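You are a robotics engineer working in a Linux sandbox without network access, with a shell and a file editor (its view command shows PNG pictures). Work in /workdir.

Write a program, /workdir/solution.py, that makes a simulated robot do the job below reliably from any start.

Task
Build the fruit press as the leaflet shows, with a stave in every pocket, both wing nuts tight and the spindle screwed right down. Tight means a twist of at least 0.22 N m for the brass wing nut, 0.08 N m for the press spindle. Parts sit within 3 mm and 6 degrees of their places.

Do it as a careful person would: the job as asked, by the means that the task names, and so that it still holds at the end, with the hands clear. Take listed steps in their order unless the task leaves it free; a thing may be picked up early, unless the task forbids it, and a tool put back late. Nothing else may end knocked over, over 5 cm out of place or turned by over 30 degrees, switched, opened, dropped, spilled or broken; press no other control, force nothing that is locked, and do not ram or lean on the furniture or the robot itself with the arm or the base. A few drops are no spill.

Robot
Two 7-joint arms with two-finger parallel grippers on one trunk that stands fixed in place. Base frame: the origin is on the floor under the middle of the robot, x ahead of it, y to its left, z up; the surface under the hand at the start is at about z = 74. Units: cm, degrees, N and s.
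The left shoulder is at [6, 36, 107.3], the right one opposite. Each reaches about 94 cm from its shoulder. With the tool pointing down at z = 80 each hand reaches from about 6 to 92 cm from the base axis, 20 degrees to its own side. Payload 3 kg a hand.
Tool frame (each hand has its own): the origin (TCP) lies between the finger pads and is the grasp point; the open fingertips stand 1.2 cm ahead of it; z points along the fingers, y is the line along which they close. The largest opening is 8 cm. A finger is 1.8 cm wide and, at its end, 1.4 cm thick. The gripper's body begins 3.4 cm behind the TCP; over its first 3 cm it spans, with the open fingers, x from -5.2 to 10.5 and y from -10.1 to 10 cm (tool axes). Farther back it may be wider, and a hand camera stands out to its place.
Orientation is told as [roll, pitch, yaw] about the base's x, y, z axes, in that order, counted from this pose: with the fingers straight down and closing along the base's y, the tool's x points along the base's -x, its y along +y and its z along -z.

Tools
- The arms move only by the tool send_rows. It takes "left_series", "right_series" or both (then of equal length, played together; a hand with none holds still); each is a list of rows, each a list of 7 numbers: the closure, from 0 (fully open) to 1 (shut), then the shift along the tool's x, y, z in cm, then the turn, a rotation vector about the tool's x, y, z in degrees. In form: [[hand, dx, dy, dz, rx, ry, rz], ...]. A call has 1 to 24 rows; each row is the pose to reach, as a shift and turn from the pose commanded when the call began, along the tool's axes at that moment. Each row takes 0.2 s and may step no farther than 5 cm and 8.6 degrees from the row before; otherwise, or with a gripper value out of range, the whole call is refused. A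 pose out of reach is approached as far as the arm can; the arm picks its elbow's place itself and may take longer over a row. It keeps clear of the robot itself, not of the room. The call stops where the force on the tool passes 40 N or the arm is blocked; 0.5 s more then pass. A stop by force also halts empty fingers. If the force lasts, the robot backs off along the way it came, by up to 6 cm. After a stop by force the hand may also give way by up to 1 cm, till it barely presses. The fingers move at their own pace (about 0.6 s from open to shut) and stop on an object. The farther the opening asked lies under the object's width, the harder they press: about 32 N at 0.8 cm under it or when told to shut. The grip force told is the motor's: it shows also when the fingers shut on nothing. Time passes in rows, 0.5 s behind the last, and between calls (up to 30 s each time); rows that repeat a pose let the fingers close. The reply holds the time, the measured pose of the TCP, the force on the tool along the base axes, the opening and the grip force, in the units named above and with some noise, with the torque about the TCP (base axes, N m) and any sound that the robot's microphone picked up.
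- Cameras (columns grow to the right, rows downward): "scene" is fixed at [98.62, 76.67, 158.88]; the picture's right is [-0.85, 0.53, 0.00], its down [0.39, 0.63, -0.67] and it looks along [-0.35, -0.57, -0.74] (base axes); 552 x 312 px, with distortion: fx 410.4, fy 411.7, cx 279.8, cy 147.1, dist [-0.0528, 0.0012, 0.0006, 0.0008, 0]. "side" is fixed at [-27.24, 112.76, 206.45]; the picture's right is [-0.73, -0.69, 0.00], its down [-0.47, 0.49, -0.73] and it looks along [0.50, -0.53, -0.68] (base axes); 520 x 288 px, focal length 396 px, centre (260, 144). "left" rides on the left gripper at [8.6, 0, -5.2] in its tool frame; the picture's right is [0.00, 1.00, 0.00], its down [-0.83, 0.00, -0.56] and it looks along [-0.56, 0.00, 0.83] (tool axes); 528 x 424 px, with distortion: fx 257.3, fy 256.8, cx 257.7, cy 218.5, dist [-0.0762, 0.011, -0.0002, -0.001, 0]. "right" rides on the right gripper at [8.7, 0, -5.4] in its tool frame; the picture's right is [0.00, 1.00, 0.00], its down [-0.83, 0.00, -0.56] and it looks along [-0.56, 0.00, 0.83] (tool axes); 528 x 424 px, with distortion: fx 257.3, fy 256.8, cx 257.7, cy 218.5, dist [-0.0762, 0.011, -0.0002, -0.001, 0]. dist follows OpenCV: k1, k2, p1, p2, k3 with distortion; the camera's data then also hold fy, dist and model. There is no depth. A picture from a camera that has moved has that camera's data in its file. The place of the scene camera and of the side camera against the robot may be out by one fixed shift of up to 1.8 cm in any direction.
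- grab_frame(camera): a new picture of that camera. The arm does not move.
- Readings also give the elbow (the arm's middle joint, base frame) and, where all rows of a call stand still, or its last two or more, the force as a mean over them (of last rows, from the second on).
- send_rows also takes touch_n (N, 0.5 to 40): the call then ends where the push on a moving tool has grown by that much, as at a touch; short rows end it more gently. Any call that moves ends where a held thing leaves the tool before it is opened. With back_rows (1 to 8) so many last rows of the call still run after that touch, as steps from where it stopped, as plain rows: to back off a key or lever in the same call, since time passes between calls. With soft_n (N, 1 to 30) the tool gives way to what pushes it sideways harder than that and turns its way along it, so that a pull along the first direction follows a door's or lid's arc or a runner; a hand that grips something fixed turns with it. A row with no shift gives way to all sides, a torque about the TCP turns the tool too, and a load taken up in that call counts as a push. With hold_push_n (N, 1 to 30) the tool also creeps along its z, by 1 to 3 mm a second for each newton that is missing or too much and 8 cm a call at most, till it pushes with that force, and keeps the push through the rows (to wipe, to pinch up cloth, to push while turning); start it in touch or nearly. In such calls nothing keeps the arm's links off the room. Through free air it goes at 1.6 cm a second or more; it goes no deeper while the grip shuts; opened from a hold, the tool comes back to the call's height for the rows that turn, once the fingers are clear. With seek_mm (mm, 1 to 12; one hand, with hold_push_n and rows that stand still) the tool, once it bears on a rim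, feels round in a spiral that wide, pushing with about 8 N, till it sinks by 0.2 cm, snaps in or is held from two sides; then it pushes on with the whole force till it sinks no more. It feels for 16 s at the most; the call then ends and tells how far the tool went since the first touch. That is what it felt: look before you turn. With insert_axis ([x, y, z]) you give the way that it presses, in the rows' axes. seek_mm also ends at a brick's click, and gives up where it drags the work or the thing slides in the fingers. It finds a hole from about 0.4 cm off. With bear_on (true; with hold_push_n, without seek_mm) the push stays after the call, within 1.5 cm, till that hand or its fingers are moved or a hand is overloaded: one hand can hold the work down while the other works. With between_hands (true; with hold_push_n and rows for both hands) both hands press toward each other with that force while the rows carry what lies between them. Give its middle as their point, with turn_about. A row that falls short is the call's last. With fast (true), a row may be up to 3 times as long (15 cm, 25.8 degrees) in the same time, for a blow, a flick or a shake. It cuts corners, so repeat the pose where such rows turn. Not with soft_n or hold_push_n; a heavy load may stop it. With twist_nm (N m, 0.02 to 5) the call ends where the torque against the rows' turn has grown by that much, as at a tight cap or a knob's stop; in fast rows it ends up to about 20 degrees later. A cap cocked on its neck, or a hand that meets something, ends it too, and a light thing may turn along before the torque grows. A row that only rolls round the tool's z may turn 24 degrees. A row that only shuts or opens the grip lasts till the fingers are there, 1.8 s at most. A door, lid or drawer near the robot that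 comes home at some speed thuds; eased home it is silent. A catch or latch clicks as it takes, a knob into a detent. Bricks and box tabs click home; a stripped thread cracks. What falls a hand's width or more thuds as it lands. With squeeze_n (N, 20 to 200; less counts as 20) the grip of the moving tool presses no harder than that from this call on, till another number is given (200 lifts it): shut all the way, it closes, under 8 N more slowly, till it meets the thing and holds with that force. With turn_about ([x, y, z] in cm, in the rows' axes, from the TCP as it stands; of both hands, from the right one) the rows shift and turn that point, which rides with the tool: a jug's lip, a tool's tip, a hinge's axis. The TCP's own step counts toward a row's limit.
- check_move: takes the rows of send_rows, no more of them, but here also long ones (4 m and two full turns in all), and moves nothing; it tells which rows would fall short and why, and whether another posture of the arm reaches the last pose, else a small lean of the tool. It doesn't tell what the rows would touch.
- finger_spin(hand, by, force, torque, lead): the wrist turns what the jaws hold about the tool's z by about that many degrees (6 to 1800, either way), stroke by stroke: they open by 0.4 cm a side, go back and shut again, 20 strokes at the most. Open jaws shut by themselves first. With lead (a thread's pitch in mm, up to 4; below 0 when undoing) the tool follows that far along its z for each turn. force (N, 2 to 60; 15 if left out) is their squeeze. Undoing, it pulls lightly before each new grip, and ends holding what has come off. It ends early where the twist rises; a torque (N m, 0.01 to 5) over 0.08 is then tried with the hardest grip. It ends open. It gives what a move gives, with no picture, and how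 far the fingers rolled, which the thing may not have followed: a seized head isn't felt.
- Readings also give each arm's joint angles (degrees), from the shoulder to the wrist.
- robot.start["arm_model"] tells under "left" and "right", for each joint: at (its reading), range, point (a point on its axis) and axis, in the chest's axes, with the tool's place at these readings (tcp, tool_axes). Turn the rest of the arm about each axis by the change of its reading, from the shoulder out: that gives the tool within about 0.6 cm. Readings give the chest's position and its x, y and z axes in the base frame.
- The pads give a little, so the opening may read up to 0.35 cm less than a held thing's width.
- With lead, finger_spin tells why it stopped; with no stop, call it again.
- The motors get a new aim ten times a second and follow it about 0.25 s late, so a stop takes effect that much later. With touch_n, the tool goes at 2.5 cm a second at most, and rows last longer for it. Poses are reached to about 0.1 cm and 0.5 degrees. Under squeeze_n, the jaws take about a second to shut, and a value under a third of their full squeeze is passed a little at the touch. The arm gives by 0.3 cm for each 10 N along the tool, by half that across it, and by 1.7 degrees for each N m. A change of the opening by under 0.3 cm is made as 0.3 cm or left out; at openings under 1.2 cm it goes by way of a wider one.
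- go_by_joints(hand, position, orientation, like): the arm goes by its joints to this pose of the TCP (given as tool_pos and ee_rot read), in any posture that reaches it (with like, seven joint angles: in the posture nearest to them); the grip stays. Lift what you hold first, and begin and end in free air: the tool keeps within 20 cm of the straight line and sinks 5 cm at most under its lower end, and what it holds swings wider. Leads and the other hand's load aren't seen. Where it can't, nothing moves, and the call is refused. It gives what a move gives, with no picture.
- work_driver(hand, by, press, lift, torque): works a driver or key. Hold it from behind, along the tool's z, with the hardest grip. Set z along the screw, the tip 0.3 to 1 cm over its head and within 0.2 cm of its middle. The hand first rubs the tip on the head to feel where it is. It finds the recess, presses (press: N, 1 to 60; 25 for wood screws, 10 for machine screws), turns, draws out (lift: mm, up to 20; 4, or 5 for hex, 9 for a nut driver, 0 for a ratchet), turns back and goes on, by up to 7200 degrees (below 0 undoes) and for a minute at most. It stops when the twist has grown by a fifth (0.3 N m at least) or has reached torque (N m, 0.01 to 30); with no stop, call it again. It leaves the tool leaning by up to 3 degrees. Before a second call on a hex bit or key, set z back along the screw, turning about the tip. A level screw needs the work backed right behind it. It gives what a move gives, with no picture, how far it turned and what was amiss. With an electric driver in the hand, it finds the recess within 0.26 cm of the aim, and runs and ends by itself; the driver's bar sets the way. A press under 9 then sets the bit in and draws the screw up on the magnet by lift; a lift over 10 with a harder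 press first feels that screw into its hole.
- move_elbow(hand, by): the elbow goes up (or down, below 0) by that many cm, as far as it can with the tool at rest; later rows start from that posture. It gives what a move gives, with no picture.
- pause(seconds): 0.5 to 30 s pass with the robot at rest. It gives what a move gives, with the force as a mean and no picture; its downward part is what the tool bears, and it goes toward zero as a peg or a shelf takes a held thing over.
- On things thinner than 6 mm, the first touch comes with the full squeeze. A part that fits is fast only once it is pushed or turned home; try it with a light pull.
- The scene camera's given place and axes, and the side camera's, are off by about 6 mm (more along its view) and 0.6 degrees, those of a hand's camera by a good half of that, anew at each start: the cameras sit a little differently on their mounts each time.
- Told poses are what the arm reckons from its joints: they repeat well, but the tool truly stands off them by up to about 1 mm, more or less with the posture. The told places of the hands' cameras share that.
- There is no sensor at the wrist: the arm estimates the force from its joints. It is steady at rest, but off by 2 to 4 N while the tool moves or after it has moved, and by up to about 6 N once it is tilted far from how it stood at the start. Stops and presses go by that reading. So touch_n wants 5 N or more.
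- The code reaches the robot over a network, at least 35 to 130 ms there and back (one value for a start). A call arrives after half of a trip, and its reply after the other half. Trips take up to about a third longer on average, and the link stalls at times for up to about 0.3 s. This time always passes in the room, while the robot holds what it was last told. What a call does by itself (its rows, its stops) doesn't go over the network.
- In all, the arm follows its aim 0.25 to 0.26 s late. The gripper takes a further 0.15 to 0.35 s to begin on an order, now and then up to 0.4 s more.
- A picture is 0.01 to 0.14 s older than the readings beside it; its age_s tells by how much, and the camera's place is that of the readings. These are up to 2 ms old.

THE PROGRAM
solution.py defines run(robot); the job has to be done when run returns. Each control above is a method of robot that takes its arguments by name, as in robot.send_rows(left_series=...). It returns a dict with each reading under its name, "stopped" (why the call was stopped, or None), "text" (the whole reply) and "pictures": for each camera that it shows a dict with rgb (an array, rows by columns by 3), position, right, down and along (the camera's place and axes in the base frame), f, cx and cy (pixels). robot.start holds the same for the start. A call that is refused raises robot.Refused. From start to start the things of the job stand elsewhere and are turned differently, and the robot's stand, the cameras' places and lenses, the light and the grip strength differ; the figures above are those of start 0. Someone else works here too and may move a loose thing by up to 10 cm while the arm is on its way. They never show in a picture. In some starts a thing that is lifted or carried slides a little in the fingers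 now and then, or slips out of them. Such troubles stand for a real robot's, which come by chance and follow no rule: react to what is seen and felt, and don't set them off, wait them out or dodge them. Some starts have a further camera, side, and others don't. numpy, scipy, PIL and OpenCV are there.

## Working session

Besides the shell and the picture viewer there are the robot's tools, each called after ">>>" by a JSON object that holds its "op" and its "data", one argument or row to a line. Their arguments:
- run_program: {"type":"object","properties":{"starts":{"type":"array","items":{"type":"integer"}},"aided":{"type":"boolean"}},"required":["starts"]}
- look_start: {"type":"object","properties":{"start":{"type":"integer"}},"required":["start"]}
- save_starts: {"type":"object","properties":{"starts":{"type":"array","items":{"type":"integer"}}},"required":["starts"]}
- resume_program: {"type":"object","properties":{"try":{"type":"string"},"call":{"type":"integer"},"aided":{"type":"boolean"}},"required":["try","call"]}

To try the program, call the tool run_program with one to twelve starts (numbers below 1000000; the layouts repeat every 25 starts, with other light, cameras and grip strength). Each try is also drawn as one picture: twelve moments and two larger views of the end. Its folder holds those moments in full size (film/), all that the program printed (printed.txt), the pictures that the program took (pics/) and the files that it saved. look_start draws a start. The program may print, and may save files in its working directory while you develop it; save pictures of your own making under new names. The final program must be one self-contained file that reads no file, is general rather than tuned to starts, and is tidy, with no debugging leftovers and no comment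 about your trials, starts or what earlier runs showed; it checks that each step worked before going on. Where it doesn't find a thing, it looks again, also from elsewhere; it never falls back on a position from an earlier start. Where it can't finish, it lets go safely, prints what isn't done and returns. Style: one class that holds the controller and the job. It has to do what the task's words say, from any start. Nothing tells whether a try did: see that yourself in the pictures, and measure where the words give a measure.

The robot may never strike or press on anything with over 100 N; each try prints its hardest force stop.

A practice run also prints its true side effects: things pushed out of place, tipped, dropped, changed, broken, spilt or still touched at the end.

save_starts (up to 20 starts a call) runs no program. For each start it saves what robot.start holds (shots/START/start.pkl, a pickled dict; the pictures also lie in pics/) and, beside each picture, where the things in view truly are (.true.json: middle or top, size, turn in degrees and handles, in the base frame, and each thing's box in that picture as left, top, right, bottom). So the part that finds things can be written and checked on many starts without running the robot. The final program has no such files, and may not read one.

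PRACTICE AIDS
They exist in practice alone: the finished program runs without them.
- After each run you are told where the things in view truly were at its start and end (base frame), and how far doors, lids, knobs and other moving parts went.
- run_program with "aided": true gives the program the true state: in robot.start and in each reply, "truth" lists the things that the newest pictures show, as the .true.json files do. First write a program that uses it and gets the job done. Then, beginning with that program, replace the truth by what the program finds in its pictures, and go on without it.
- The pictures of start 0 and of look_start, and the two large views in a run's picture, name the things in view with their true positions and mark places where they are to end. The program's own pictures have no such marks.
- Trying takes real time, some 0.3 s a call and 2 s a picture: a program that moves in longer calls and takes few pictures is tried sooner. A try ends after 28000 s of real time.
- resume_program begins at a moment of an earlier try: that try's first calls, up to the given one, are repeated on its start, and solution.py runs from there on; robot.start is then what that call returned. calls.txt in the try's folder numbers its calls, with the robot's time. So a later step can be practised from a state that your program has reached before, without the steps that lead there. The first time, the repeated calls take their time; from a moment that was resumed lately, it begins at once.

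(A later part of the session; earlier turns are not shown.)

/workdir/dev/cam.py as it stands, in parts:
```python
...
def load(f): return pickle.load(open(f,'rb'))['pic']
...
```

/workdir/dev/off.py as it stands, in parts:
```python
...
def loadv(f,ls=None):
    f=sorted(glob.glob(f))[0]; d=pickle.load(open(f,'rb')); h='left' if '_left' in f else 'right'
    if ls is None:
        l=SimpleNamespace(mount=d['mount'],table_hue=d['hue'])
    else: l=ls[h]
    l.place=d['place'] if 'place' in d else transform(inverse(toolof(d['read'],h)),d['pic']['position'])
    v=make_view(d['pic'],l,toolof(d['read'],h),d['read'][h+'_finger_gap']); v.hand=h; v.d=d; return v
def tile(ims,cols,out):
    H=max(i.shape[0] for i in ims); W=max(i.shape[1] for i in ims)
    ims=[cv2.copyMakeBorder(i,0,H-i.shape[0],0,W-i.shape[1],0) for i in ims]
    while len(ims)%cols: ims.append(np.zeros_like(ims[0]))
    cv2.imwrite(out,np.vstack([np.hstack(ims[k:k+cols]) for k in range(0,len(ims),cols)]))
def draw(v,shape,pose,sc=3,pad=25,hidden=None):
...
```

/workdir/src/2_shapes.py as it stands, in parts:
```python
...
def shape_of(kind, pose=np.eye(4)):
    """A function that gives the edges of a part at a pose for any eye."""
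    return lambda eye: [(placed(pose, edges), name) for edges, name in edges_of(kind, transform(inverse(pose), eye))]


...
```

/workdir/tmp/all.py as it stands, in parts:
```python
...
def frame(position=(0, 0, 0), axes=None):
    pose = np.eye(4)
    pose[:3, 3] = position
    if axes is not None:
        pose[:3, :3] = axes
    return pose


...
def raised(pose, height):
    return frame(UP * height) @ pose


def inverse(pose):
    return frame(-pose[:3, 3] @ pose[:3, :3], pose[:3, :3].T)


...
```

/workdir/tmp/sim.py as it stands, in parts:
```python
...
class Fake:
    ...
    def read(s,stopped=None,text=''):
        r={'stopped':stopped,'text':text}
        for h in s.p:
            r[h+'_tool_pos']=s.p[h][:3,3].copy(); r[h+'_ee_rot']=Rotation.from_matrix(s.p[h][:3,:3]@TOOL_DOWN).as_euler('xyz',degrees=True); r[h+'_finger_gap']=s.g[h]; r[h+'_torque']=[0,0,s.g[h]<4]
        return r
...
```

```bash
cd /workdir; cat src/7_*.py
```

```text
    # ------------------------------------------------------------ handling

    def plan(self, name, goals, grasps=None, pose=None, terrain=None):
        """The easiest way to take a thing from its pose to one of the goals, or None."""
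        thing, terrain = self.things[name], terrain or self.terrain(name)
        pose = thing.pose if pose is None else pose
        picks = [(grasp.cost + awkwardness(hand, pose @ grasp.tool, grasp.opening, terrain), hand, grasp)
                 for hand in SHOULDERS for grasp in grasps or grasps_of(thing.kind)]
        best = SimpleNamespace(cost=math.inf)
        for cost, hand, grasp in sorted(picks, key=lambda pick: pick[0]):
            if cost >= best.cost:
                break
            for goal in goals:
                total = cost + awkwardness(hand, goal @ grasp.tool, grasp.width + 0.7, terrain)
                if total < best.cost:
                    best = SimpleNamespace(cost=total, hand=hand, grasp=grasp, goal=goal)
        return best if best.cost < math.inf else None

    def takeable(self, name, terrain):
        thing = self.things[name]
        return any(awkwardness(hand, thing.pose @ grasp.tool, grasp.opening, terrain) < math.inf
                   for grasp in grasps_of(thing.kind) for hand in SHOULDERS)

    def take(self, name, plan):
        """Looks at the thing from just above its grasp, grips it and, unless it sits on its thread, lifts it.

        A part may lean on its thread; the fingers close about the thread's axis, which rights it.
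        """
        thing, hand, grasp = self.things[name], plan.hand, plan.grasp
        self.opening[hand] = 8.0
        planned = thing.pose @ grasp.tool
        self.travel(hand, raised(planned, 6.5))
        self.confirm("rack" if thing.carrier == "rack" else name, self.look(hand))
        tool = thing.pose @ grasp.tool
        if apart(tool, planned) > 2.5 or np.linalg.norm(rotvec(inverse(planned) @ tool)) > 25:
            raise RuntimeError(f"the {name} does not lie as it did")
        if thing.carrier == "pan" and apart(tool, planned) < 1:
            tool = tool @ frame(transform(inverse(tool), planned[:3, 3]) * (0, 1, 0))
        self.grip(hand, grasp.opening)
        if self.move(hand, raised(tool, 3), 1.8) or self.lower(hand, tool, 10, 0.5) > 0.3:
            self.move(hand, raised(tool, 7))
            grasp.cost, thing.misses = grasp.cost + 2, thing.misses + 1
            raise RuntimeError(f"the hand met something above the {name}")
        self.settle(hand, tool, within=0.07)
        if abs(self.grip(hand, 0) - grasp.width + 0.1) > 0.35:
            self.grip(hand, grasp.opening)
            self.move(hand, raised(tool, 7))
            thing.misses += 1
            self.lose(name, f"the fingers missed the {name}")
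        hold = inverse(self.tool(hand)) @ thing.pose
        hold[1, 3] = inverse(grasp.tool)[1, 3]
        carrier, thing.carrier = thing.carrier, None
        self.load = SimpleNamespace(name=name, hand=hand, hold=hold, grasp=grasp)
        if carrier != "pan":
            self.move(hand, raised(tool, HUB_BOTTOM + 0.8 if carrier == "block" else 3), 0.8)
        if carrier in (None, "block"):
            self.carry_clear(hand, 9 if carrier else 0)

    def carry_clear(self, hand, off_block):
        """Carries a load low, and round what is in the way, inward from the table's edge and that far off the spindle's block.

        Should it slip later, it then neither falls to the floor nor knocks the block over.
        """
        start, terrain, ways = self.aim[hand], self.terrain(), []
        for lift, aside, inward in itertools.product((0, 2.7), range(-15, 16, 3), range(0, 16, 2)):
            lifted, corner, end = (frame(shift) @ start for shift in ((0, 0, lift), (0, aside, lift), (inward, aside, lift)))
            if end[0, 3] > self.front + 10 and apart(end, self.things["block"].pose) >= off_block:
                onward = apart(end, self.things["pan"].pose) * bool(off_block)
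                ways.append((6 * lift + abs(aside) + 0.7 * (inward + onward), lift, lifted, corner, end))
        for _, lift, lifted, corner, end in sorted(ways, key=lambda way: way[0]):
            if apart(end, start) < 1:
                return
            along, inward = self.path(hand, lifted, corner, 1.0), self.path(hand, corner, end, 1.0)
            if (all(slack(hand, pose) > 0 and self.clearances(hand, pose, terrain.slim).min() > 0.3 for pose in along + inward)
                    and all(self.headroom(hand, pose, terrain) > 0.6 + lift for pose in inward)):
                self.follow(hand, [lifted] + along + inward)
                return

    def let_go(self, rise=4.0):
        """Opens the fingers a little and takes the hand straight up."""
        load, self.load = self.load, None
        self.things[load.name].pose = self.tool(load.hand) @ load.hold
        self.grip(load.hand, self.gap(load.hand) + 0.8)
        self.move(load.hand, raised(self.aim[load.hand], rise), 1.5)

    def free_spots(self, name, *terrains):
        """Poses on the table with room for a thing, the handiest first."""
        thing = self.things[name]
        rest = resting(thing.kind, thing.pose)
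        points = transform(rest, SOLIDS[thing.kind])[:, :2]
        middle = (points.min(0) + points.max(0)) / 2
        radius = np.linalg.norm(points - middle, axis=1).max()
        spots = np.array([(x, y) for x in np.arange(self.front + radius + 2, 88, 4.0)
                          for y in np.arange(self.sides[0] + radius, self.sides[1] - radius, 4.0)])
        room = np.min([terrain.distance[cells(spots)] for terrain in terrains], 0) - radius
        stretch = np.hypot(spots[:, 0] - SHOULDERS["left"][0], abs(spots[:, 1]) - SHOULDERS["left"][1])
        cost = (4 * np.maximum(8 - room, 0) + 4 * np.maximum(stretch - 70, 0) + 3 * np.maximum(self.front + 12 - spots[:, 0], 0)
                + np.linalg.norm(spots - middle, axis=1))
        turns = range(0, 360 if lean_of(rest) > 30 else max(1, SYMMETRY.get(thing.kind, 360)), 45)
        return [upright(*spots[k], 0, turn) @ upright(*-middle) @ rest
                for k in np.argsort(cost) if room[k] > 1.5 and stretch[k] < 77 + radius for turn in turns]

    def nearby_spots(self, name, terrain):
        """Poses on the table a short way off a thing, those with the most room first."""
        kind, spots = self.things[name].kind, []
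        for dx, dy in itertools.product(range(-10, -1, 2), range(-10, 11, 2)):
            spot = frame((dx, dy, 0)) @ resting(kind, self.things[name].pose)
            points = transform(spot, SOLIDS[kind])
            spots.append((min(terrain.distance[cells(points)].min(), points[:, 0].min() - self.front), spot))
        return [spot for room, spot in sorted(spots, key=lambda spot: -spot[0]) if room > 1]

    def set_down(self, goal):
        """Puts the load on the table."""
        hand = self.load.hand
        self.travel(hand, raised(goal @ inverse(self.load.hold), 2.0))
        self.lower(hand, raised(goal @ inverse(self.load.hold), -0.8), 6)
        name = self.load.name
        self.let_go()
        self.things[name].pose = goal

    def put_back(self):
        """Puts the load where it was taken from; it has to be found anew after that."""
        if self.load:
            thing = self.things[self.load.name]
            self.set_down(thing.pose)
            thing.lost = True

    def fetch(self, name, goals, grasps=None):
        """Takes a thing so that it can be brought to one of the goals, and returns that goal.

        Where no such hold can be had, it first moves the thing to a better place.
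        """
        if self.load and self.load.name == name and (self.load.grasp.fits or not grasps):
            terrain, release = self.terrain(), inverse(self.load.hold)
            costs = [awkwardness(self.load.hand, goal @ release, self.load.grasp.width + 0.7, terrain) for goal in goals]
            if min(costs) < math.inf:
                return goals[np.argmin(costs)]
        self.put_back()
        if self.things[name].lost:
            raise RuntimeError(f"the {name} has to be found first")
        if not self.things[name].carrier and not self.takeable(name, self.terrain(name)) and not self.make_room(name):
            self.drag_clear(name)
        plan = self.plan(name, goals, grasps)
        if plan is None:
            if not self.bring_near(name, goals, grasps) and not self.things[name].carrier:
                self.drag_clear(name)
            plan = self.plan(name, goals, grasps)
        if plan is None:
            self.lose(name, f"the {name} can't be reached")
        self.take(name, plan)
        return plan.goal

    def bring_near(self, name, goals, grasps, later=None):
        """Moves a thing to where it can be taken to a goal, with the table as it is or will be later; tells whether it could."""
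        now, choices = self.terrain(name), []
        if not self.takeable(name, now):
            return False
        turns = [upright(yaw=yaw) for yaw in range(0, 360, SYMMETRY.get(self.things[name].kind, 360) or 30)]
        spots = self.free_spots(name, now, later or now)[:800] + ([] if later or not goals else self.nearby_spots(name, now))
        for count, spot in enumerate(spots):
            onward = self.plan(name, goals or [spot], grasps, spot, later or now)
            plan = onward and self.plan(name, [spot @ turn for turn in turns], terrain=now)
            if plan:
                choices.append((plan.cost + onward.cost + count / 60, count, plan))
            if choices and count > choices[0][1] + 40:
                break
        if choices:
            plan = min(choices)[2]
            self.take(name, plan)
            self.set_down(plan.goal)
        return bool(choices)

    def make_room(self, name):
        """Moves a loose part away that keeps the hands off a thing; tells whether it could."""
        loose = [other for other in SEATS if other != name and not self.things[other].carrier and not self.things[other].lost]
        return any(self.takeable(name, self.terrain(name, other)) and self.bring_near(other, None, None) for other in loose)

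    def presses(self, name, terrain):
        """The ways to set shut fingers on top of a thing, as pairs of hand and pose, the easiest first.

        They have to bridge a nut's wings, for a finger that comes between them sticks there.
        """
        thing, presses, alone = self.things[name], [], terrain_of([self.things[name]])
        points = transform(thing.pose, SOLIDS[thing.kind])
        for k, spot in enumerate(transform(thing.pose, PRESS_SPOTS[thing.kind])):
            spot[2] = points[np.linalg.norm(points[:, :2] - spot[:2], axis=1) < 1.2, 2].max()
            for hand, yaw, pitch in itertools.product(SHOULDERS, range(0, 360, 15), (0, 20, 35, 45, 52, -15, -30)):
                tool = tool_at(spot + UP * (heading(abs(pitch)) @ (1.2, 0.9, 0)), yaw, pitch)
                sticks = thing.kind == "nut" and (pitch > 35 or abs(wrapped(yaw - yaw_of(thing.pose), 180)) < 55)
                if not sticks and awkwardness(hand, raised(tool, 1.0), 0.0, alone) < math.inf:
                    forearm = forearm_points(hand, tool)
                    cramped = max(0.0, 5 - (forearm[:, 2] - terrain.wide[cells(forearm)]).min())
                    presses.append((min(k, 1) + abs(pitch) / 15 + 2 * cramped + awkwardness(hand, tool, 0.0, terrain), hand, tool))
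        return [press[1:] for press in sorted(presses, key=lambda press: press[0]) if press[0] < math.inf]

    def plan_drag(self, name):
        """A hand, its pose on top of a thing, and a free shift to where the thing can be taken; or None."""
        thing, terrain = self.things[name], self.terrain(name)
        points, presses = transform(thing.pose, SOLIDS[thing.kind]), self.presses(name, terrain)

        def clashes(shift):
            x, y, z = (points + shift).T
            return ((terrain.slim[cells(points + shift)] > z + 0.3) | (x < self.front + 1) | (y < self.sides[0]) | (y > self.sides[1])).sum()

        best, choice = math.inf, None
        for length, angle in itertools.product(range(4, 26, 3), range(0, 360, 15)):
            way = np.arange(length + 1)[:, None] * heading(angle)
            if length / 3 >= best or max(map(clashes, way)) > clashes(way[0]):
                continue
            plans = [self.plan(name, [pose], pose=pose, terrain=terrain) for pose in (frame(shift) @ thing.pose for shift in way[[-3, -1]])]
            cost = length / 3 + max(plan.cost if plan else math.inf for plan in plans)
            for hand, tool in presses if cost < best else ():
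                if all(awkwardness(hand, frame(shift) @ tool, 0.0, terrain) < math.inf for shift in way):
                    best, choice = cost, (hand, tool, way[-1])
                    break
        return choice

    def drag_clear(self, name):
        """Drags a thing that no grasp reaches out into the open."""
        if not self.inspect(name, 2):
            self.lose(name, f"the {name} is not where it was seen")
        plan = self.plan_drag(name)
        if plan is None:
            self.lose(name, f"the {name} is boxed in")
        hand, tool, shift = plan
        self.travel(hand, raised(tool, 1.5))
        self.grip(hand, 0)
        if 0.15 < self.lower(hand, raised(tool, -0.7), 6, 0.1) < 1.45:
            self.move(hand, frame(shift) @ self.aim[hand], 0.6, free=False, hold_push_n=8)
            self.shift(name, frame((self.tool(hand) - tool)[:3, 3] * (1, 1, 0)) @ self.things[name].pose)
        self.aim[hand] = self.tool(hand)
        self.move(hand, raised(self.aim[hand], 4), 1.5)
        self.grip(hand, 8)
        if not self.inspect(name, 3):
            self.lose(name, f"the {name} did not follow the fingers")

    def present(self, base, seat, height, aside=(0, 0, 0)):
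        """Brings the load above its seat in the base's frame, and measures both the load and the base from there.

        A camera that looks nearly level sees too little of the pan to measure it.
        """
        hand, pose = self.load.hand, self.things[base].pose
        above, stands = raised(pose @ seat @ inverse(self.load.hold), height), []
        outward, level = heading(yaw_of(above) + 180), above[2, :3] @ CAMERA_AXIS > -0.4
        for side in (1, -1, 0) if base == "pan" and not level else ():
            tool = frame(side * pose[:3, :3] @ aside) @ above
            beyond = (transform(tool, CAMERA) - pose[:3, 3]) @ outward
            stands.append(frame(outward * max(0.0, 7 - beyond)) @ tool)
        self.travel(hand, next((tool for tool in stands if slack(hand, tool) > 0.5), above))
        view = self.look(hand)
        if not self.measure_load(view):
            raise RuntimeError(f"the {self.load.name} is not seen in the fingers")
        if base != "pan" or not level:
            self.confirm(base, view)

    def insert(self, goal, depth, force):
        """Lowers the load into a close fit of that depth; tells whether it went in, and draws it back if not.

        A load that meets the rim too early hangs that much lower in the fingers than was thought.
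        """
        load, tool = self.load, goal @ inverse(self.load.hold)
        self.travel(load.hand, raised(tool, depth + 2.2))
        self.settle(load.hand, raised(tool, depth + 1.0), load.hold[2, 3])
        left = self.lower(load.hand, raised(tool, -0.3), force) - 0.3
        kind = self.things[load.name].kind
        if left <= (0.3 if kind == "hoop" else min(0.8, depth / 2)):
            return True
        if kind == "stave" and 0.25 < left - depth < 1.5:
            load.hold = inverse(tool) @ raised(goal, depth - left)
        self.move(load.hand, raised(self.aim[load.hand], max(0.0, depth - left) + 1.0), 0.5, free=False)
        return False
```

```bash
cd /workdir; cat src/8_*.py src/9_*.py
```

```text
    # ------------------------------------------------------------ the job

    def pan_room(self, pose, terrain):
        outline = SOLIDS["pan"][SOLIDS["pan"][:, 2] == 0][::6]
        points = transform(pose, outline)
        return terrain.distance[cells(points)].min(), points[:, 0].min() - self.front

    def workplace(self, cleared=()):
        """The easiest slide of the pan to where the left hand reaches every pocket, the right hand both posts, and the
        loose parts can still be taken; those named are to be cleared out of its way. None if there is no such slide."""
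        pan, others, with_pan = self.things["pan"].pose, self.terrain("pan", *cleared), self.terrain(*cleared)

        def cost(pose):
            posts = transform(pose, [(POST, 0, 0), (-POST, 0, 0)])
            right = np.linalg.norm((posts - SHOULDERS["right"])[:, :2], axis=1).max()
            left = np.linalg.norm((pose[:3, 3] - SHOULDERS["left"])[:2]) + POCKET_RADIUS
            room, edge = self.pan_room(pose, others)
            if max(right, left) > 78.5 or edge < 0.5:
                return math.inf
            return (0.4 * max(0, right - 73) ** 2 + 0.4 * max(0, left - 73) ** 2 + 0.5 * max(0, 6 - room) ** 2 + max(0, 3 - edge) ** 2
                    + 0.25 * apart(pose, pan) + abs(wrapped(yaw_of(pose) - yaw_of(pan))) / 20 + 3 * (pose is not pan))

        goals = [pan] + [nudged(pan, np.r_[dx, dy, 0, 0, 0, turn])
                         for dx in range(-26, 5, 2) for dy in range(-16, 13, 2) for turn in range(-90, 91, 15)]
        costs, tight = np.array([cost(goal) for goal in goals]), min(1.5, self.pan_room(pan, others)[0] - 0.2)
        holds = [(grasp.cost + awkwardness(hand, pan @ grasp.tool, grasp.opening, with_pan), hand, grasp)
                 for hand in SHOULDERS for grasp in grasps_of("pan")]
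        holds = sorted((hold for hold in holds if hold[0] < math.inf), key=lambda hold: hold[0])
        loose = [name for name in SEATS if not self.things[name].carrier and name not in cleared and self.takeable(name, self.terrain("pan", name))]
        for k in np.argsort(costs)[:min(400, (costs < 40).sum())]:
            way = [between(pan, goals[k], share) for share in np.linspace(0, 1, 16)]
            if min(self.pan_room(pose, others)[0] for pose in way) < tight:
                continue
            hold = next((hold for hold in holds if all(awkwardness(hold[1], pose @ hold[2].tool, 6.0, others) < 5 for pose in way[::3])), None)
            if k and not hold:
                continue
            moved = SimpleNamespace(kind="pan", pose=goals[k])
            blocked = next((name for name in loose if not self.takeable(name, terrain_of(self.known("pan", name, *cleared) + [moved]))), None)
            if not blocked:
                return SimpleNamespace(hold=hold if k else None, goal=goals[k], way=way, cost=costs[k])
            loose.sort(key=lambda name: name != blocked)
        return None

    def draw_pan_in(self):
        """Pulls the pan by the near side of its wall, when it is too far off for a hand to get in between its posts."""
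        pan, others, with_pan, pulls = self.things["pan"].pose, self.terrain("pan"), self.terrain(), []
        for angle in range(15, 360, 30):
            goal = pan @ frame(5 * heading(angle))
            for hand in SHOULDERS:
                for yaw in (angle + 90, angle - 90):
                    grasp = SimpleNamespace(tool=tool_at(6.0 * heading(angle) + (PAN_RIM - 0.05) * UP, yaw), opening=5.0)
                    cost = awkwardness(hand, pan @ grasp.tool, grasp.opening, with_pan) + max(0.0, 3 - self.pan_room(goal, others)[0])
                    pulls.append((cost - slack(hand, goal @ grasp.tool) / 4, hand, grasp, goal))
        cost, hand, grasp, goal = min(pulls, key=lambda pull: pull[0])
        if cost == math.inf:
            raise RuntimeError("the pan can't be reached")
        self.slide_pan(hand, grasp, goal, 0.0, 0.6)

    def place_pan(self):
        """Takes the pan towards its workplace; tells whether it stood there already."""
        if not self.takeable("pan", self.terrain()):
            self.draw_pan_in()
        plan = self.workplace()
        if plan is None or plan.cost > 20:
            small = ("first nut", "second nut", "spindle")
            plan = self.workplace(small) or plan
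            if plan is None:
                raise RuntimeError("there is no place for the pan that both hands reach")
            swept = [SimpleNamespace(kind="pan", pose=pose) for pose in plan.way]
            distance = terrain_of(swept).distance
            for name in small:
                if distance[cells(transform(self.things[name].pose, SOLIDS[self.things[name].kind]))].min() < 4:
                    self.calibrate("right")
                    if not self.bring_near(name, None, None, terrain_of(self.known(name) + swept)):
                        raise RuntimeError(f"the {name} is in the pan's way")
        if plan.hold:
            self.slide_pan(*plan.hold[1:], plan.goal, 8.0, 1.0)
        return not plan.hold

    def slide_pan(self, hand, grasp, goal, opening, lift):
        """Slides the pan with the fingers spread in its well or shut on its wall, taking much of its weight off the table."""
        pan = self.things["pan"]
        self.opening[hand] = 8.0
        self.travel(hand, raised(pan.pose @ grasp.tool, 13))
        self.confirm("pan", self.look(hand))
        self.opening[hand] = grasp.opening
        self.settle(hand, raised(pan.pose @ grasp.tool, 12))
        self.move(hand, raised(pan.pose @ grasp.tool, 3))
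        if self.lower(hand, pan.pose @ grasp.tool, 10, 0.5) > 0.3:
            self.move(hand, raised(self.aim[hand], 12))
            self.lose("pan", "the hand met something above the pan")
        self.grip(hand, opening)
        self.move(hand, raised(self.aim[hand], lift), 0.3, free=False)
        steps = math.ceil(max(apart(pan.pose, goal) / 0.8, abs(wrapped(yaw_of(goal) - yaw_of(pan.pose))) / 3))
        hold = inverse(pan.pose) @ self.aim[hand]
        self.follow(hand, [between(pan.pose, goal, k / steps) @ hold for k in range(1, steps + 1)], free=False)
        self.move(hand, raised(self.aim[hand], -lift), 0.3, free=False)
        moved = self.tool(hand) @ inverse(grasp.tool)
        self.shift("pan", upright(*moved[:2, 3], TABLE, yaw_of(moved)))
        self.grip(hand, grasp.opening)
        self.move(hand, raised(self.aim[hand], 13))
        self.find("pan")

    def prepare_pan(self):
        """Slides the pan into reach, calibrates the cameras on it and measures the other things anew."""
        for _ in range(3):
            if self.place_pan():
                break
        for hand in SHOULDERS:
            self.calibrate(hand)
        for name in ("beam", "hoop", "rack", "plate", "drain"):
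            self.measure(name, self.first_views)
        for name in ("block", "first nut", "second nut", "spindle"):
            if not self.inspect(name, 2):
                self.find(name)

    def seats(self, name):
        return [self.things["pan"].pose @ seat for seat in SEATS[name]]

    def terrain_at(self, name):
        """The table as it will be at a part's turn, with the parts before it in the press."""
        before = list(SEATS)[:list(SEATS).index(name)]
        return terrain_of(self.known(name, *before) + [SimpleNamespace(kind=self.things[part].kind, pose=self.seats(part)[0]) for part in before])

    def spindle_seats(self, base, depth):
        """The spindle's poses that deep in its block, or in the beam's nut on the pan."""
        top = BLOCK_TOP if base == "block" else POST_SHOULDER + BUSH_TOP
        return [self.things[base].pose @ upright(z=top - depth, yaw=yaw) for yaw in range(0, 360, 15)]

    def lay_out(self):
        """While there is still room, moves each part that the growing press would box in."""
        self.put_back()
        for name in 2 * ("first nut", "second nut", "spindle") + ("beam", "plate", "hoop"):
            thing, later = self.things[name], self.terrain_at(name)
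            lying = name == "spindle" and lean_of(thing.pose) > 45
            goals, grasps = (self.spindle_seats("pan", SPINDLE_FOOT), None) if lying else (self.seats(name), fitting_grasps(thing.kind))
            if self.plan(name, goals, grasps, terrain=later) or (lying or thing.kind not in THREADS) and self.takeable(name, later):
                continue
            if name == "spindle" and not lying:
                self.turn_in_block(later)
            else:
                self.bring_near(name, goals, grasps, later)

    def stand(self, name, base, goals, depth, full_depth):
        """Stands a part in a hole of the base, lowering it till it bears; a leaning hand draws back before it rises."""
        kind, holder = self.things[name].kind, self.things[base]
        seat = inverse(holder.pose) @ self.fetch(name, goals)
        hand = self.load.hand
        for x, y in SEARCH:
            self.present(base, seat, depth + 3)
            if self.insert(holder.pose @ seat @ upright(0.15 * x, 0.15 * y), depth, 6):
                self.lower(hand, raised(self.aim[hand], depth - full_depth - 0.1), 6, 0.1)
                self.load = None
                self.note(name, kind, raised(holder.pose @ seat, depth - full_depth), base)
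                self.grip(hand, 5.0)
                if lean_of(self.aim[hand]) > 10:
                    self.move(hand, frame(-4.5 * heading(bearing(self.aim[hand][:3, 2]))) @ self.aim[hand], 0.4)
                return self.move(hand, raised(self.aim[hand], 6))
        raise RuntimeError(f"the {name} does not go into the {base}")

    def turn_in_block(self, later):
        """Sets the standing spindle into its block anew, turned so that it can later be taken by its top."""
        goals = [goal for goal, rest in zip(self.spindle_seats("block", SPINDLE_FOOT), self.spindle_seats("block", HUB_BOTTOM))
                 if self.plan("spindle", self.seats("spindle"), fitting_grasps("spindle"), rest, later)]
        if self.plan("spindle", goals):
            self.stand("spindle", "block", goals, SPINDLE_FOOT, HUB_BOTTOM)

    def choose_stave(self, name):
        """Gives the name to the loose stave that is easiest to have; tells whether that one can go straight into its pocket."""
        self.put_back()
        loose = sorted((thing for thing in self.known() if thing.kind == "stave" and thing.carrier != "pan"), key=lambda thing: thing.misses)
        strays = [thing for thing in loose if not thing.carrier]
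        for thing in strays:
            if self.gap_to(["pan"], transform(thing.pose, SOLIDS["stave"])) < 1:
                self.bring_near(thing.name, None, None)
        ready = next((thing for thing in loose if self.plan(thing.name, self.seats(name), fitting_grasps("stave"))), None)
        named = self.things[name]
        chosen = ready or max(strays, key=lambda thing: self.takeable(thing.name, self.terrain(thing.name)), default=named)
        named.name, chosen.name = chosen.name, name
        self.things.update({thing.name: thing for thing in (named, chosen)})
        return bool(ready)

    def ready_stave(self, name):
        """Sees to it that the stave of that name stands upright: when only fallen ones are left, one is stood in the rack."""
        held = self.load and self.load.name == name
        if self.load.grasp.fits if held else self.fitted(name) or self.choose_stave(name):
            return
        if not held and not self.things[name].lost and not self.inspect(name, 3):
            self.lose(name, f"the {name} is not where it was seen")
        depth, others = 1.2, [thing.name for thing in self.known(name) if thing.kind == "stave"]
        goals = [raised(pose, RACK_TOP - RACK_FLOOR - depth) @ flip for base, pose in self.homes(name)
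                 if base == "rack" and self.gap_to(others, pose[None, :3, 3]) > 2 for flip in STAVE_FLIPS]
        self.stand(name, "rack", goals, depth, RACK_TOP - RACK_FLOOR)
        if not self.find(name) or not self.things[name].carrier:
            raise RuntimeError(f"the {name} does not stand in the rack")

    def fit_part(self, name):
        """Fetches a part, lowers it into its seat and lets go; where it lands on a rim, it tries a little aside."""
        pan, kind = self.things["pan"], self.things[name].kind
        if kind == "stave":
            self.ready_stave(name)
        if self.fitted(name):
            return
        height, depth, force = {"drain": (5, PAN_RIM - PAN_FLOOR, 8), "stave": (14, PAN_RIM - PAN_FLOOR, 8), "hoop": (7, HOOP_LIP, 8),
                                "plate": (12, 7.0, 8), "beam": (6, POST_TIP - POST_SHOULDER, 12)}[kind]
        seat = inverse(pan.pose) @ self.fetch(name, self.seats(name), fitting_grasps(kind))
        hand, aside = self.load.hand, (0, -8, 0) if kind == "beam" else 3 / POCKET_RADIUS * seat[:3, 3] * (1, 1, 0)
        for x, y in SEARCH:
            self.present("pan", seat, height, aside)
            if self.insert(pan.pose @ seat @ upright(0.12 * x, 0.12 * y), depth, force):
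                self.let_go()
                self.note(name, kind, pan.pose @ seat, "pan")
                if not self.shown_at(name, pan.pose @ seat, [self.look(hand)])[1]:
                    self.lose(name, f"the {name} is not seen in its place")
                return
        raise RuntimeError(f"the {name} does not go in")

    def right_nut(self, name):
        """Takes a nut that lies on its side by the tips of its wings, and tips it so far that it settles on its foot."""
        goals = [raised(spot @ frame(axes=rotation((-78, 0, 0))), 0.4) for spot in self.free_spots(name, self.terrain(name))[:80]]
        goal = self.fetch(name, goals)
        self.travel(self.load.hand, goal @ inverse(self.load.hold))
        self.let_go()
        if not self.find(name) or lean_of(self.things[name].pose) > 30:
            raise RuntimeError(f"the {name} does not stand on its foot")

    def fasten(self, name):
        thing = self.things[name]
        if name == "spindle" and (not self.load.grasp.fits if self.load else lean_of(thing.pose) > 45):
            if not self.load and not self.inspect("pan"):
                self.lose("pan", "the pan is not where it was seen")
            self.stand(name, "pan", self.spindle_seats("pan", SPINDLE_FOOT), SPINDLE_FOOT, THREAD_DEPTH)
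        elif not self.load and not thing.lost and lean_of(thing.pose) > 30:
            self.right_nut(name)
        self.screw_down(name, self.start_thread(name))

    def start_thread(self, name):
        """Sets a threaded part on its mate, unless it stands there already, and gets its thread to catch; returns the hand."""
        thing, pan, start = self.things[name], self.things["pan"], SEATS[name][0]
        seated, depth = self.fitted(name), THREADS[thing.kind].depth
        self.fetch(name, self.seats(name), fitting_grasps(thing.kind))
        hand = self.load.hand
        if seated:
            place = upright(*(pan.pose @ start)[:2, 3], thing.pose[2, 3], yaw_of(thing.pose))
            self.move(hand, place @ inverse(self.load.hold), 0.15, free=False)
            if self.catch_thread(name, place):
                return hand
        seat = start @ upright(yaw=STROKE_START - wrist_of(hand, pan.pose @ start @ inverse(self.load.hold))[1])
        for x, y in SEARCH:
            self.present("pan", seat, depth + 3.5)
            if self.insert(pan.pose @ seat @ upright(0.12 * x, 0.12 * y), depth, 6) and self.catch_thread(name, pan.pose @ start):
                return hand
        raise RuntimeError(f"the thread of the {name} does not catch")

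    def catch_thread(self, name, place):
        """Turns a threaded part under a light push and pulls at it: if it holds, it is noted at that place, and if not, it is lifted off."""
        hand, kind = self.load.hand, self.things[name].kind
        self.roll(hand, max(10.0, wrist_of(hand, self.aim[hand])[1] - STROKE_END), 15, hold_push_n=5, twist_nm=0.6)
        self.aim[hand] = self.tool(hand)
        self.send(hand, [np.eye(4)] * 2)
        if self.move(hand, raised(self.aim[hand], 1.0), 0.1, free=False, touch_n=9):
            yaw, self.load = yaw_of(self.tool(hand) @ self.load.hold), None
            self.note(name, kind, upright(*place[:3, 3], yaw), "pan")
            return True
        self.move(hand, raised(self.aim[hand], THREADS[kind].depth + 1), 0.5, free=False)
        return False

    def screw_down(self, name, hand):
        """Turns a part half a turn at a time till it is snug, then in small steps till it holds its twist.

        Between strokes the fingers rise over its handle.
        """
        thing, twist = self.things[name], 0.0
        grasp, thread = grasps_of(thing.kind)[0], THREADS[thing.kind]

        def check(sound, trouble):
            if not sound:
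                self.grip(hand, 4.5)
                self.move(hand, raised(self.aim[hand], 5))
                self.things["pan"].lost = True
                self.lose(name, trouble)

        for _ in range(30):
            stroke = 20 + (wrist_of(hand, thing.pose @ grasp.tool)[1] - STROKE_END - 20) % 180
            self.grip(hand, 4.5)
            if thread.rise:
                self.move(hand, raised(self.aim[hand], thread.rise))
            self.roll(hand, wrist_of(hand, self.aim[hand])[1] - STROKE_END - stroke)
            self.settle(hand, tool_at(transform(thing.pose, grasp.tool[:3, 3]), yaw_of(self.aim[hand])), within=0.08)
            check(abs(self.grip(hand, 0) - grasp.width + 0.1) < 0.4, f"the fingers missed the {name}")
            snug = twist > 0.15 or self.roll(hand, stroke, 10, twist_nm=0.33)
            sunk = thread.pitch * (stroke + STROKE_END - wrist_of(hand, self.tool(hand))[1]) / 360
            thing.pose = upright(*thing.pose[:2, 3], max(TABLE + thread.home, thing.pose[2, 3] - sunk), yaw_of(self.tool(hand)))
            check("force on the tool" not in self.reading["text"], f"the {name} pushed the hand aside")
            for _ in range(5 * snug):
                twist = self.try_twist(hand)
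                thing.pose = upright(*thing.pose[:3, 3], yaw_of(self.tool(hand)))
                if twist > thread.twist:
                    check(thing.pose[2, 3] - TABLE - thread.home < 3 * thread.pitch, f"the {name} is tight before it is down")
                    print(f"The {name} holds a twist of {twist:.2f} N m.")
                    return self.move(hand, raised(self.aim[hand], 5))
                self.grip(hand, 0)
        raise RuntimeError(f"the {name} does not get tight")

    def try_twist(self, hand):
        """Turns on a little and opens the fingers; the fall of the torque and the arm's springing back both tell the twist that was held."""
        self.roll(hand, 6, 2)
        torque, wound = self.reading[hand + "_torque"][2], self.tool(hand)
        self.grip(hand, 4.5)
        return (torque - self.reading[hand + "_torque"][2] + rotvec(inverse(wound) @ self.tool(hand))[2] / ARM_GIVE) / 2

    def attempt(self, step, *arguments):
        """Does a step; after a mishap it finds again what was lost and starts the step anew. Tells whether it worked."""
        for tries in range(9):
            try:
                for hand in SHOULDERS:
                    if self.swivel(hand) > 75:
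                        self.park(hand)
                if tries % 4 == 3:
                    self.put_back()
                for name in [name for name, thing in self.things.items() if thing.lost and tries]:
                    self.find(name)
                step(*arguments)
                return True
            except (RuntimeError, self.robot.Refused) as trouble:
                print(f"Trouble: {trouble}.")
        return False

    def withdraw(self):
        self.put_back()
        for hand in SHOULDERS:
            self.park(hand)

    def build(self):
        ready = all(self.attempt(step) for step in (self.survey, self.prepare_pan, self.lay_out))
        undone = list(SEATS)
        while ready and undone and self.attempt(self.fasten if self.things[undone[0]].kind in THREADS else self.fit_part, undone[0]):
            print(f"The {undone.pop(0)} is in place.")
        self.attempt(self.withdraw)
        print(f"Not done: {', '.join(undone)}." if undone else "The press is built.")


def run(robot):
    PressBuilder(robot).build()
```

```bash
cd /workdir; sed -n '/def measure_load/,$p' tmp/src_060/6_eyes.py; cat src/5_*.py
```

```text
    def measure_load(self, view):
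        """Measures how the part sits in the fingers, where it may have slid or swung; tells whether it was seen."""
        load, axes = self.load, view.tool[:3, :3]
        kind, hold = self.things[load.name].kind, load.hold
        if kind == "stave" and load.grasp.fits:
            pose = fit([view], shape_of("stave tip", hold), view.tool, (0.4, 0, 0.05, 0, 3, 0), (16, 8, 4, 2), axes)[0]
            pose, share, _ = fit([view], shape_of("held stave", hold), pose, (0.05, 0.08, 0.03, 0.5, 0.3, 0.7), (4, 3, 2), axes)
        else:
            play, turn = (0.03, 5 if load.grasp.fits else 0.7) if kind in THREADS else (0.15, 0.7)
            shape = shape_of(kind, hold)
            steady = best_fit(fit([view], shape, view.tool @ upright(yaw=yaw), (play, 0.05, 0.08, 0.2, 0.4, turn), (7, 5, 3, 2), axes)
                              for yaw in (0, turn, -turn))
            slid = best_fit(fit([view], shape, raised(view.tool, -drop), (0.3, 0.08, 0.3, 0.5, 3, turn), (18, 13, 9, 7, 5, 3, 2)[first:], axes)
                            for drop in (0, 0.5, 1.0) for first in (0, 3))
            way = np.linalg.norm(transform(slid[0] - view.tool, hold[:3, 3]))
            pose, share, _ = slid if slid[1] > steady[1] + 0.08 + 0.06 * way else steady
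        if share > 0.45:
            load.hold = inverse(view.tool) @ pose @ hold
        return share > 0.45

class PressBuilder:
    """Moves the arms, keeps track of the things on the table and does the job.

    A step that finds that something went wrong raises RuntimeError; it is then tried again from a new look.
    """

    def __init__(self, robot):
        self.robot, self.reading = robot, robot.start
        self.aim = {hand: self.tool(hand) for hand in SHOULDERS}
        self.opening = {hand: 8.0 for hand in SHOULDERS}
        self.lens = {hand: SimpleNamespace(place=transform(inverse(self.tool(hand)), robot.start["pictures"][hand]["position"]),
                                           mount=np.zeros(6), calibrated=False, table_hue=None) for hand in SHOULDERS}
        self.things = {}
        self.load = None
        self.front = self.sides = self.first_views = None

    # ------------------------------------------------------------ arms

    def tool(self, hand):
        axes = Rotation.from_euler("xyz", self.reading[hand + "_ee_rot"], degrees=True).as_matrix()
        return frame(self.reading[hand + "_tool_pos"], axes @ TOOL_DOWN)

    def gap(self, hand):
        return self.reading[hand + "_finger_gap"]

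    def send(self, hand, steps, **options):
        """One call of rows, given as poses in the frame of the present aim; returns why it stopped."""
        rows = [[1 - self.opening[hand] / 8, *step[:3, 3].tolist(), *rotvec(step).tolist()] for step in steps]
        self.reading = self.robot.send_rows(**{hand + "_series": rows}, **options)
        return self.reading["stopped"] or ("out of reach" if "out of reach" in self.reading["text"] else None)

    def follow(self, hand, poses, free=True, **options):
        """Takes the tool through closely spaced poses; returns why it stopped early, or None.

        In free air half of the error that remains is taken into the aim, so that the next move makes up for it.
        """
        while poses:
            start = self.aim[hand]
            steps = [inverse(start) @ pose for pose in poses[:24]]
            count = next((k for k, step in enumerate(steps) if np.linalg.norm(rotvec(step)) > 100), len(steps))
            stopped = self.send(hand, steps[:count], **options)
            reached, poses = poses[count - 1], poses[count:]
            if not stopped:
                self.aim[hand] = between(reached, self.tool(hand), 0.5) if free else reached
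            elif "touch_n" in options and apart(start, reached) < 0.2:
                self.aim[hand] = raised(reached, self.tool(hand)[2, 3] - reached[2, 3])
            else:
                self.aim[hand] = self.tool(hand)
            self.check_load(hand)
            if stopped:
                return stopped
        return None

    def check_load(self, hand):
        """Notices when the load has left the fingers; it is then to be looked for below the hand."""
        if self.load and self.load.hand == hand and (self.gap(hand) < 0.15 or "left the tool" in self.reading["text"]):
            thing, last = self.things[self.load.name], self.tool(hand) @ self.load.hold
            thing.pose = upright(*(last - thing.pose)[:2, 3]) @ thing.pose
            self.load, self.opening[hand] = None, 8.0
            self.lose(thing.name, f"the {thing.name} slipped out of the fingers")

    def path(self, hand, start, end, step=4.4):
        """Poses from start to end along a straight line, turning the way round that the wrist allows."""
        def wrist_yaw(pose):
            natural = bearing(pose[:3, 3] - SHOULDERS[hand]) + WRIST_MIDDLE[hand] + wrist_of(hand, pose)[1]
            return natural + wrapped(yaw_of(pose) - natural)
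        first, last = wrist_yaw(start), wrist_yaw(end)
        level = [frame(pose[:3, 3], rotation(-UP * yaw) @ pose[:3, :3]) for pose, yaw in ((start, first), (end, last))]
        turn = math.hypot(last - first, np.linalg.norm(rotvec(level[1] @ inverse(level[0]))))
        count = max(1, math.ceil(np.linalg.norm(end[:3, 3] - start[:3, 3]) / step), math.ceil(turn / 7))
        return [nudged(between(*level, share), np.r_[0, 0, 0, UP * (first + share * (last - first))])
                for share in np.arange(1, count + 1) / count]

    def move(self, hand, pose, step=4.4, **options):
        return self.follow(hand, self.path(hand, self.aim[hand], pose, step), **options)

    def settle(self, hand, pose, lever=0.0, within=0.045):
        """Goes to a nearby pose and corrects till a point that far ahead of the TCP is where it should be."""
        for _ in range(4):
            if self.move(hand, pose):
                raise RuntimeError("the hand was stopped on its way")
            miss = transform(self.tool(hand), UP * lever) - transform(pose, UP * lever)
            if np.linalg.norm(miss[:2]) < within:
                break

    def lower(self, hand, pose, force=8, step=0.25):
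        """Goes straight down towards the pose till it touches; returns how far above it the tool stands."""
        self.move(hand, pose, step, free=False, touch_n=force)
        return self.tool(hand)[2, 3] - pose[2, 3]

    def roll(self, hand, angle, step=23, **options):
        """Turns the tool about its own axis, clockwise as it looks; tells whether it was stopped."""
        count = max(1, math.ceil(abs(angle) / step))
        rows = [[1 - self.opening[hand] / 8, 0, 0, 0, 0, 0, angle * k / count] for k in range(1, count + 1)]
        self.reading = self.robot.send_rows(**{hand + "_series": rows}, **options)
        self.aim[hand] = self.tool(hand) if self.reading["stopped"] else self.aim[hand] @ upright(yaw=angle)
        return bool(self.reading["stopped"])

    def grip(self, hand, opening):
        self.opening[hand] = min(opening, 8.0)
        self.send(hand, [np.eye(4)])
        return self.gap(hand)

    def clearances(self, hand, tool, heights):
        """How far each point of the hand and its load is above a map of heights."""
        points = arm_points(hand, tool, max(self.opening[hand], self.gap(hand)))
        if self.load and self.load.hand == hand:
            points = np.vstack([points, transform(tool @ self.load.hold, SOLIDS[self.things[self.load.name].kind][::7])])
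        return points[:, 2] - np.maximum(heights[cells(points)], TABLE)

    def headroom(self, hand, tool, terrain):
        return self.clearances(hand, tool, terrain.wide).min()

    def travel(self, hand, goal):
        """Up, across above everything on the way, and down to the goal."""
        self.park("left" if hand == "right" else "right")
        self.go(hand, goal)

    def go(self, hand, goal):
        terrain = self.terrain()
        for _ in range(3):
            start = self.aim[hand]
            way = [start] + self.path(hand, start, goal)
            for _ in range(2):
                needed = max(pose[2, 3] + 2.0 - self.headroom(hand, pose, terrain) for pose in way)
                way = [within_reach(hand, raised(pose, max(0.0, needed - pose[2, 3]))) for pose in way]
            across = [pose for a, b in zip(way, way[1:]) for pose in self.path(hand, a, b, 4.6)]
            poses = self.path(hand, start, way[0]) + way[:1] + across + way[-1:] + self.path(hand, way[-1], goal)
            stopped = self.follow(hand, poses)
            if not stopped:
                return
            if stopped != "out of reach":
                break
        raise RuntimeError(f"the {hand} hand was stopped on its way: {stopped}")

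    def swivel(self, hand):
        """How far the upper arm has rolled; as that grows, the shoulder runs out of range."""
        return abs(self.reading[hand + "_joint angles"][2])

    def park(self, hand):
        """Takes a hand out of the way, and there brings its elbow back up."""
        rest = tool_at((40, SHOULDERS[hand][1] * 1.35, 103), 0)
        if apart(self.aim[hand], rest) > 1:
            self.go(hand, rest)
        if self.swivel(hand) > 25:
            with contextlib.suppress(self.robot.Refused):
                self.reading = self.robot.go_by_joints(hand=hand, position=rest[:3, 3].tolist(), orientation=[0, 0, 0], like=ELBOW_UP)
                self.aim[hand] = self.tool(hand) if self.reading["stopped"] else rest
                self.check_load(hand)
```

```bash
cd /workdir; cat > tmp/q9.py <<'E'
exec(open('/workdir/dev/off.py').read())
ims=[]
for f in sys.argv[1:]:
    v=loadv('runs/'+f); load=v.d['load']; hold=inverse(load.grasp.tool)
    ims.append(draw(v,shape_of('held stave',hold),raised(v.tool,-0.0)@frame((0,0,-0.3)),sc=5,pad=60)[:700])
tile(ims,4,'tmp/a.png')
E
python3 tmp/q9.py 061_start134/v061_left.pkl 061_start134/v063_left.pkl 061_start134/v070_left.pkl 061_start130/v049_left.pkl
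```

```text
(no output)
```

View /workdir/tmp/a.png

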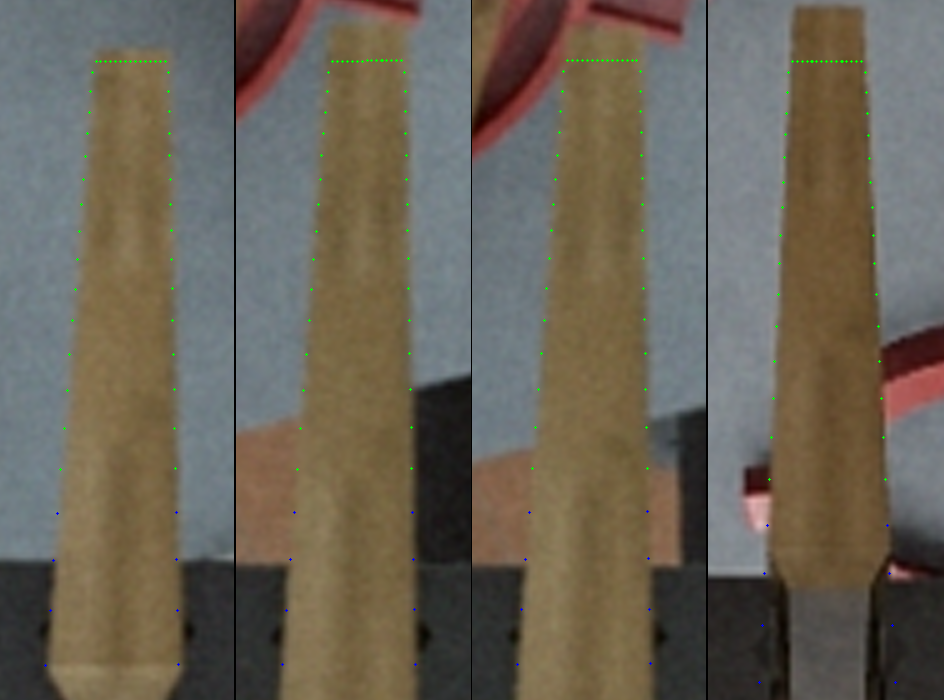

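```bash
cd /workdir; grep -n "v06[0-6]" runs/061_start134/log.txt | head; a=$(grep -n "v061" runs/061_start134/log.txt | head -1 | cut -d: -f1); sed -n "$a,+42p" runs/061_start134/log.txt | cut -c1-170; grep -n "SEARCH =" src/*.py; grep -n "^PAN_RIM\|^STAVE\b\|^PAN_FLOOR\|STAVE," src/1_*.py src/2_*.py | head -5
```

```text
src/4_room.py:15:SEARCH = ((0, 0), (0, 0), (1, 0), (-1, 0), (0, 1), (0, -1), (1, 1), (-1, -1), (1, -1), (-1, 1), (2, 0), (-2, 0), (0, 2), (0, -2))
src/2_shapes.py:5:PAN_FLOOR, PAN_RIM, POCKET_RADIUS = 3.0, 4.6, 5.25
src/2_shapes.py:6:STAVE, RACK_FLOOR, RACK_TOP = 9.0, 0.5, 2.3
src/2_shapes.py:233:                (RACK_FLOOR + STAVE, "yellow", tops, (ax < 13) & (ay < 9) & ~tops)]sed: -e expression #1, char 1: unknown command: ','
```

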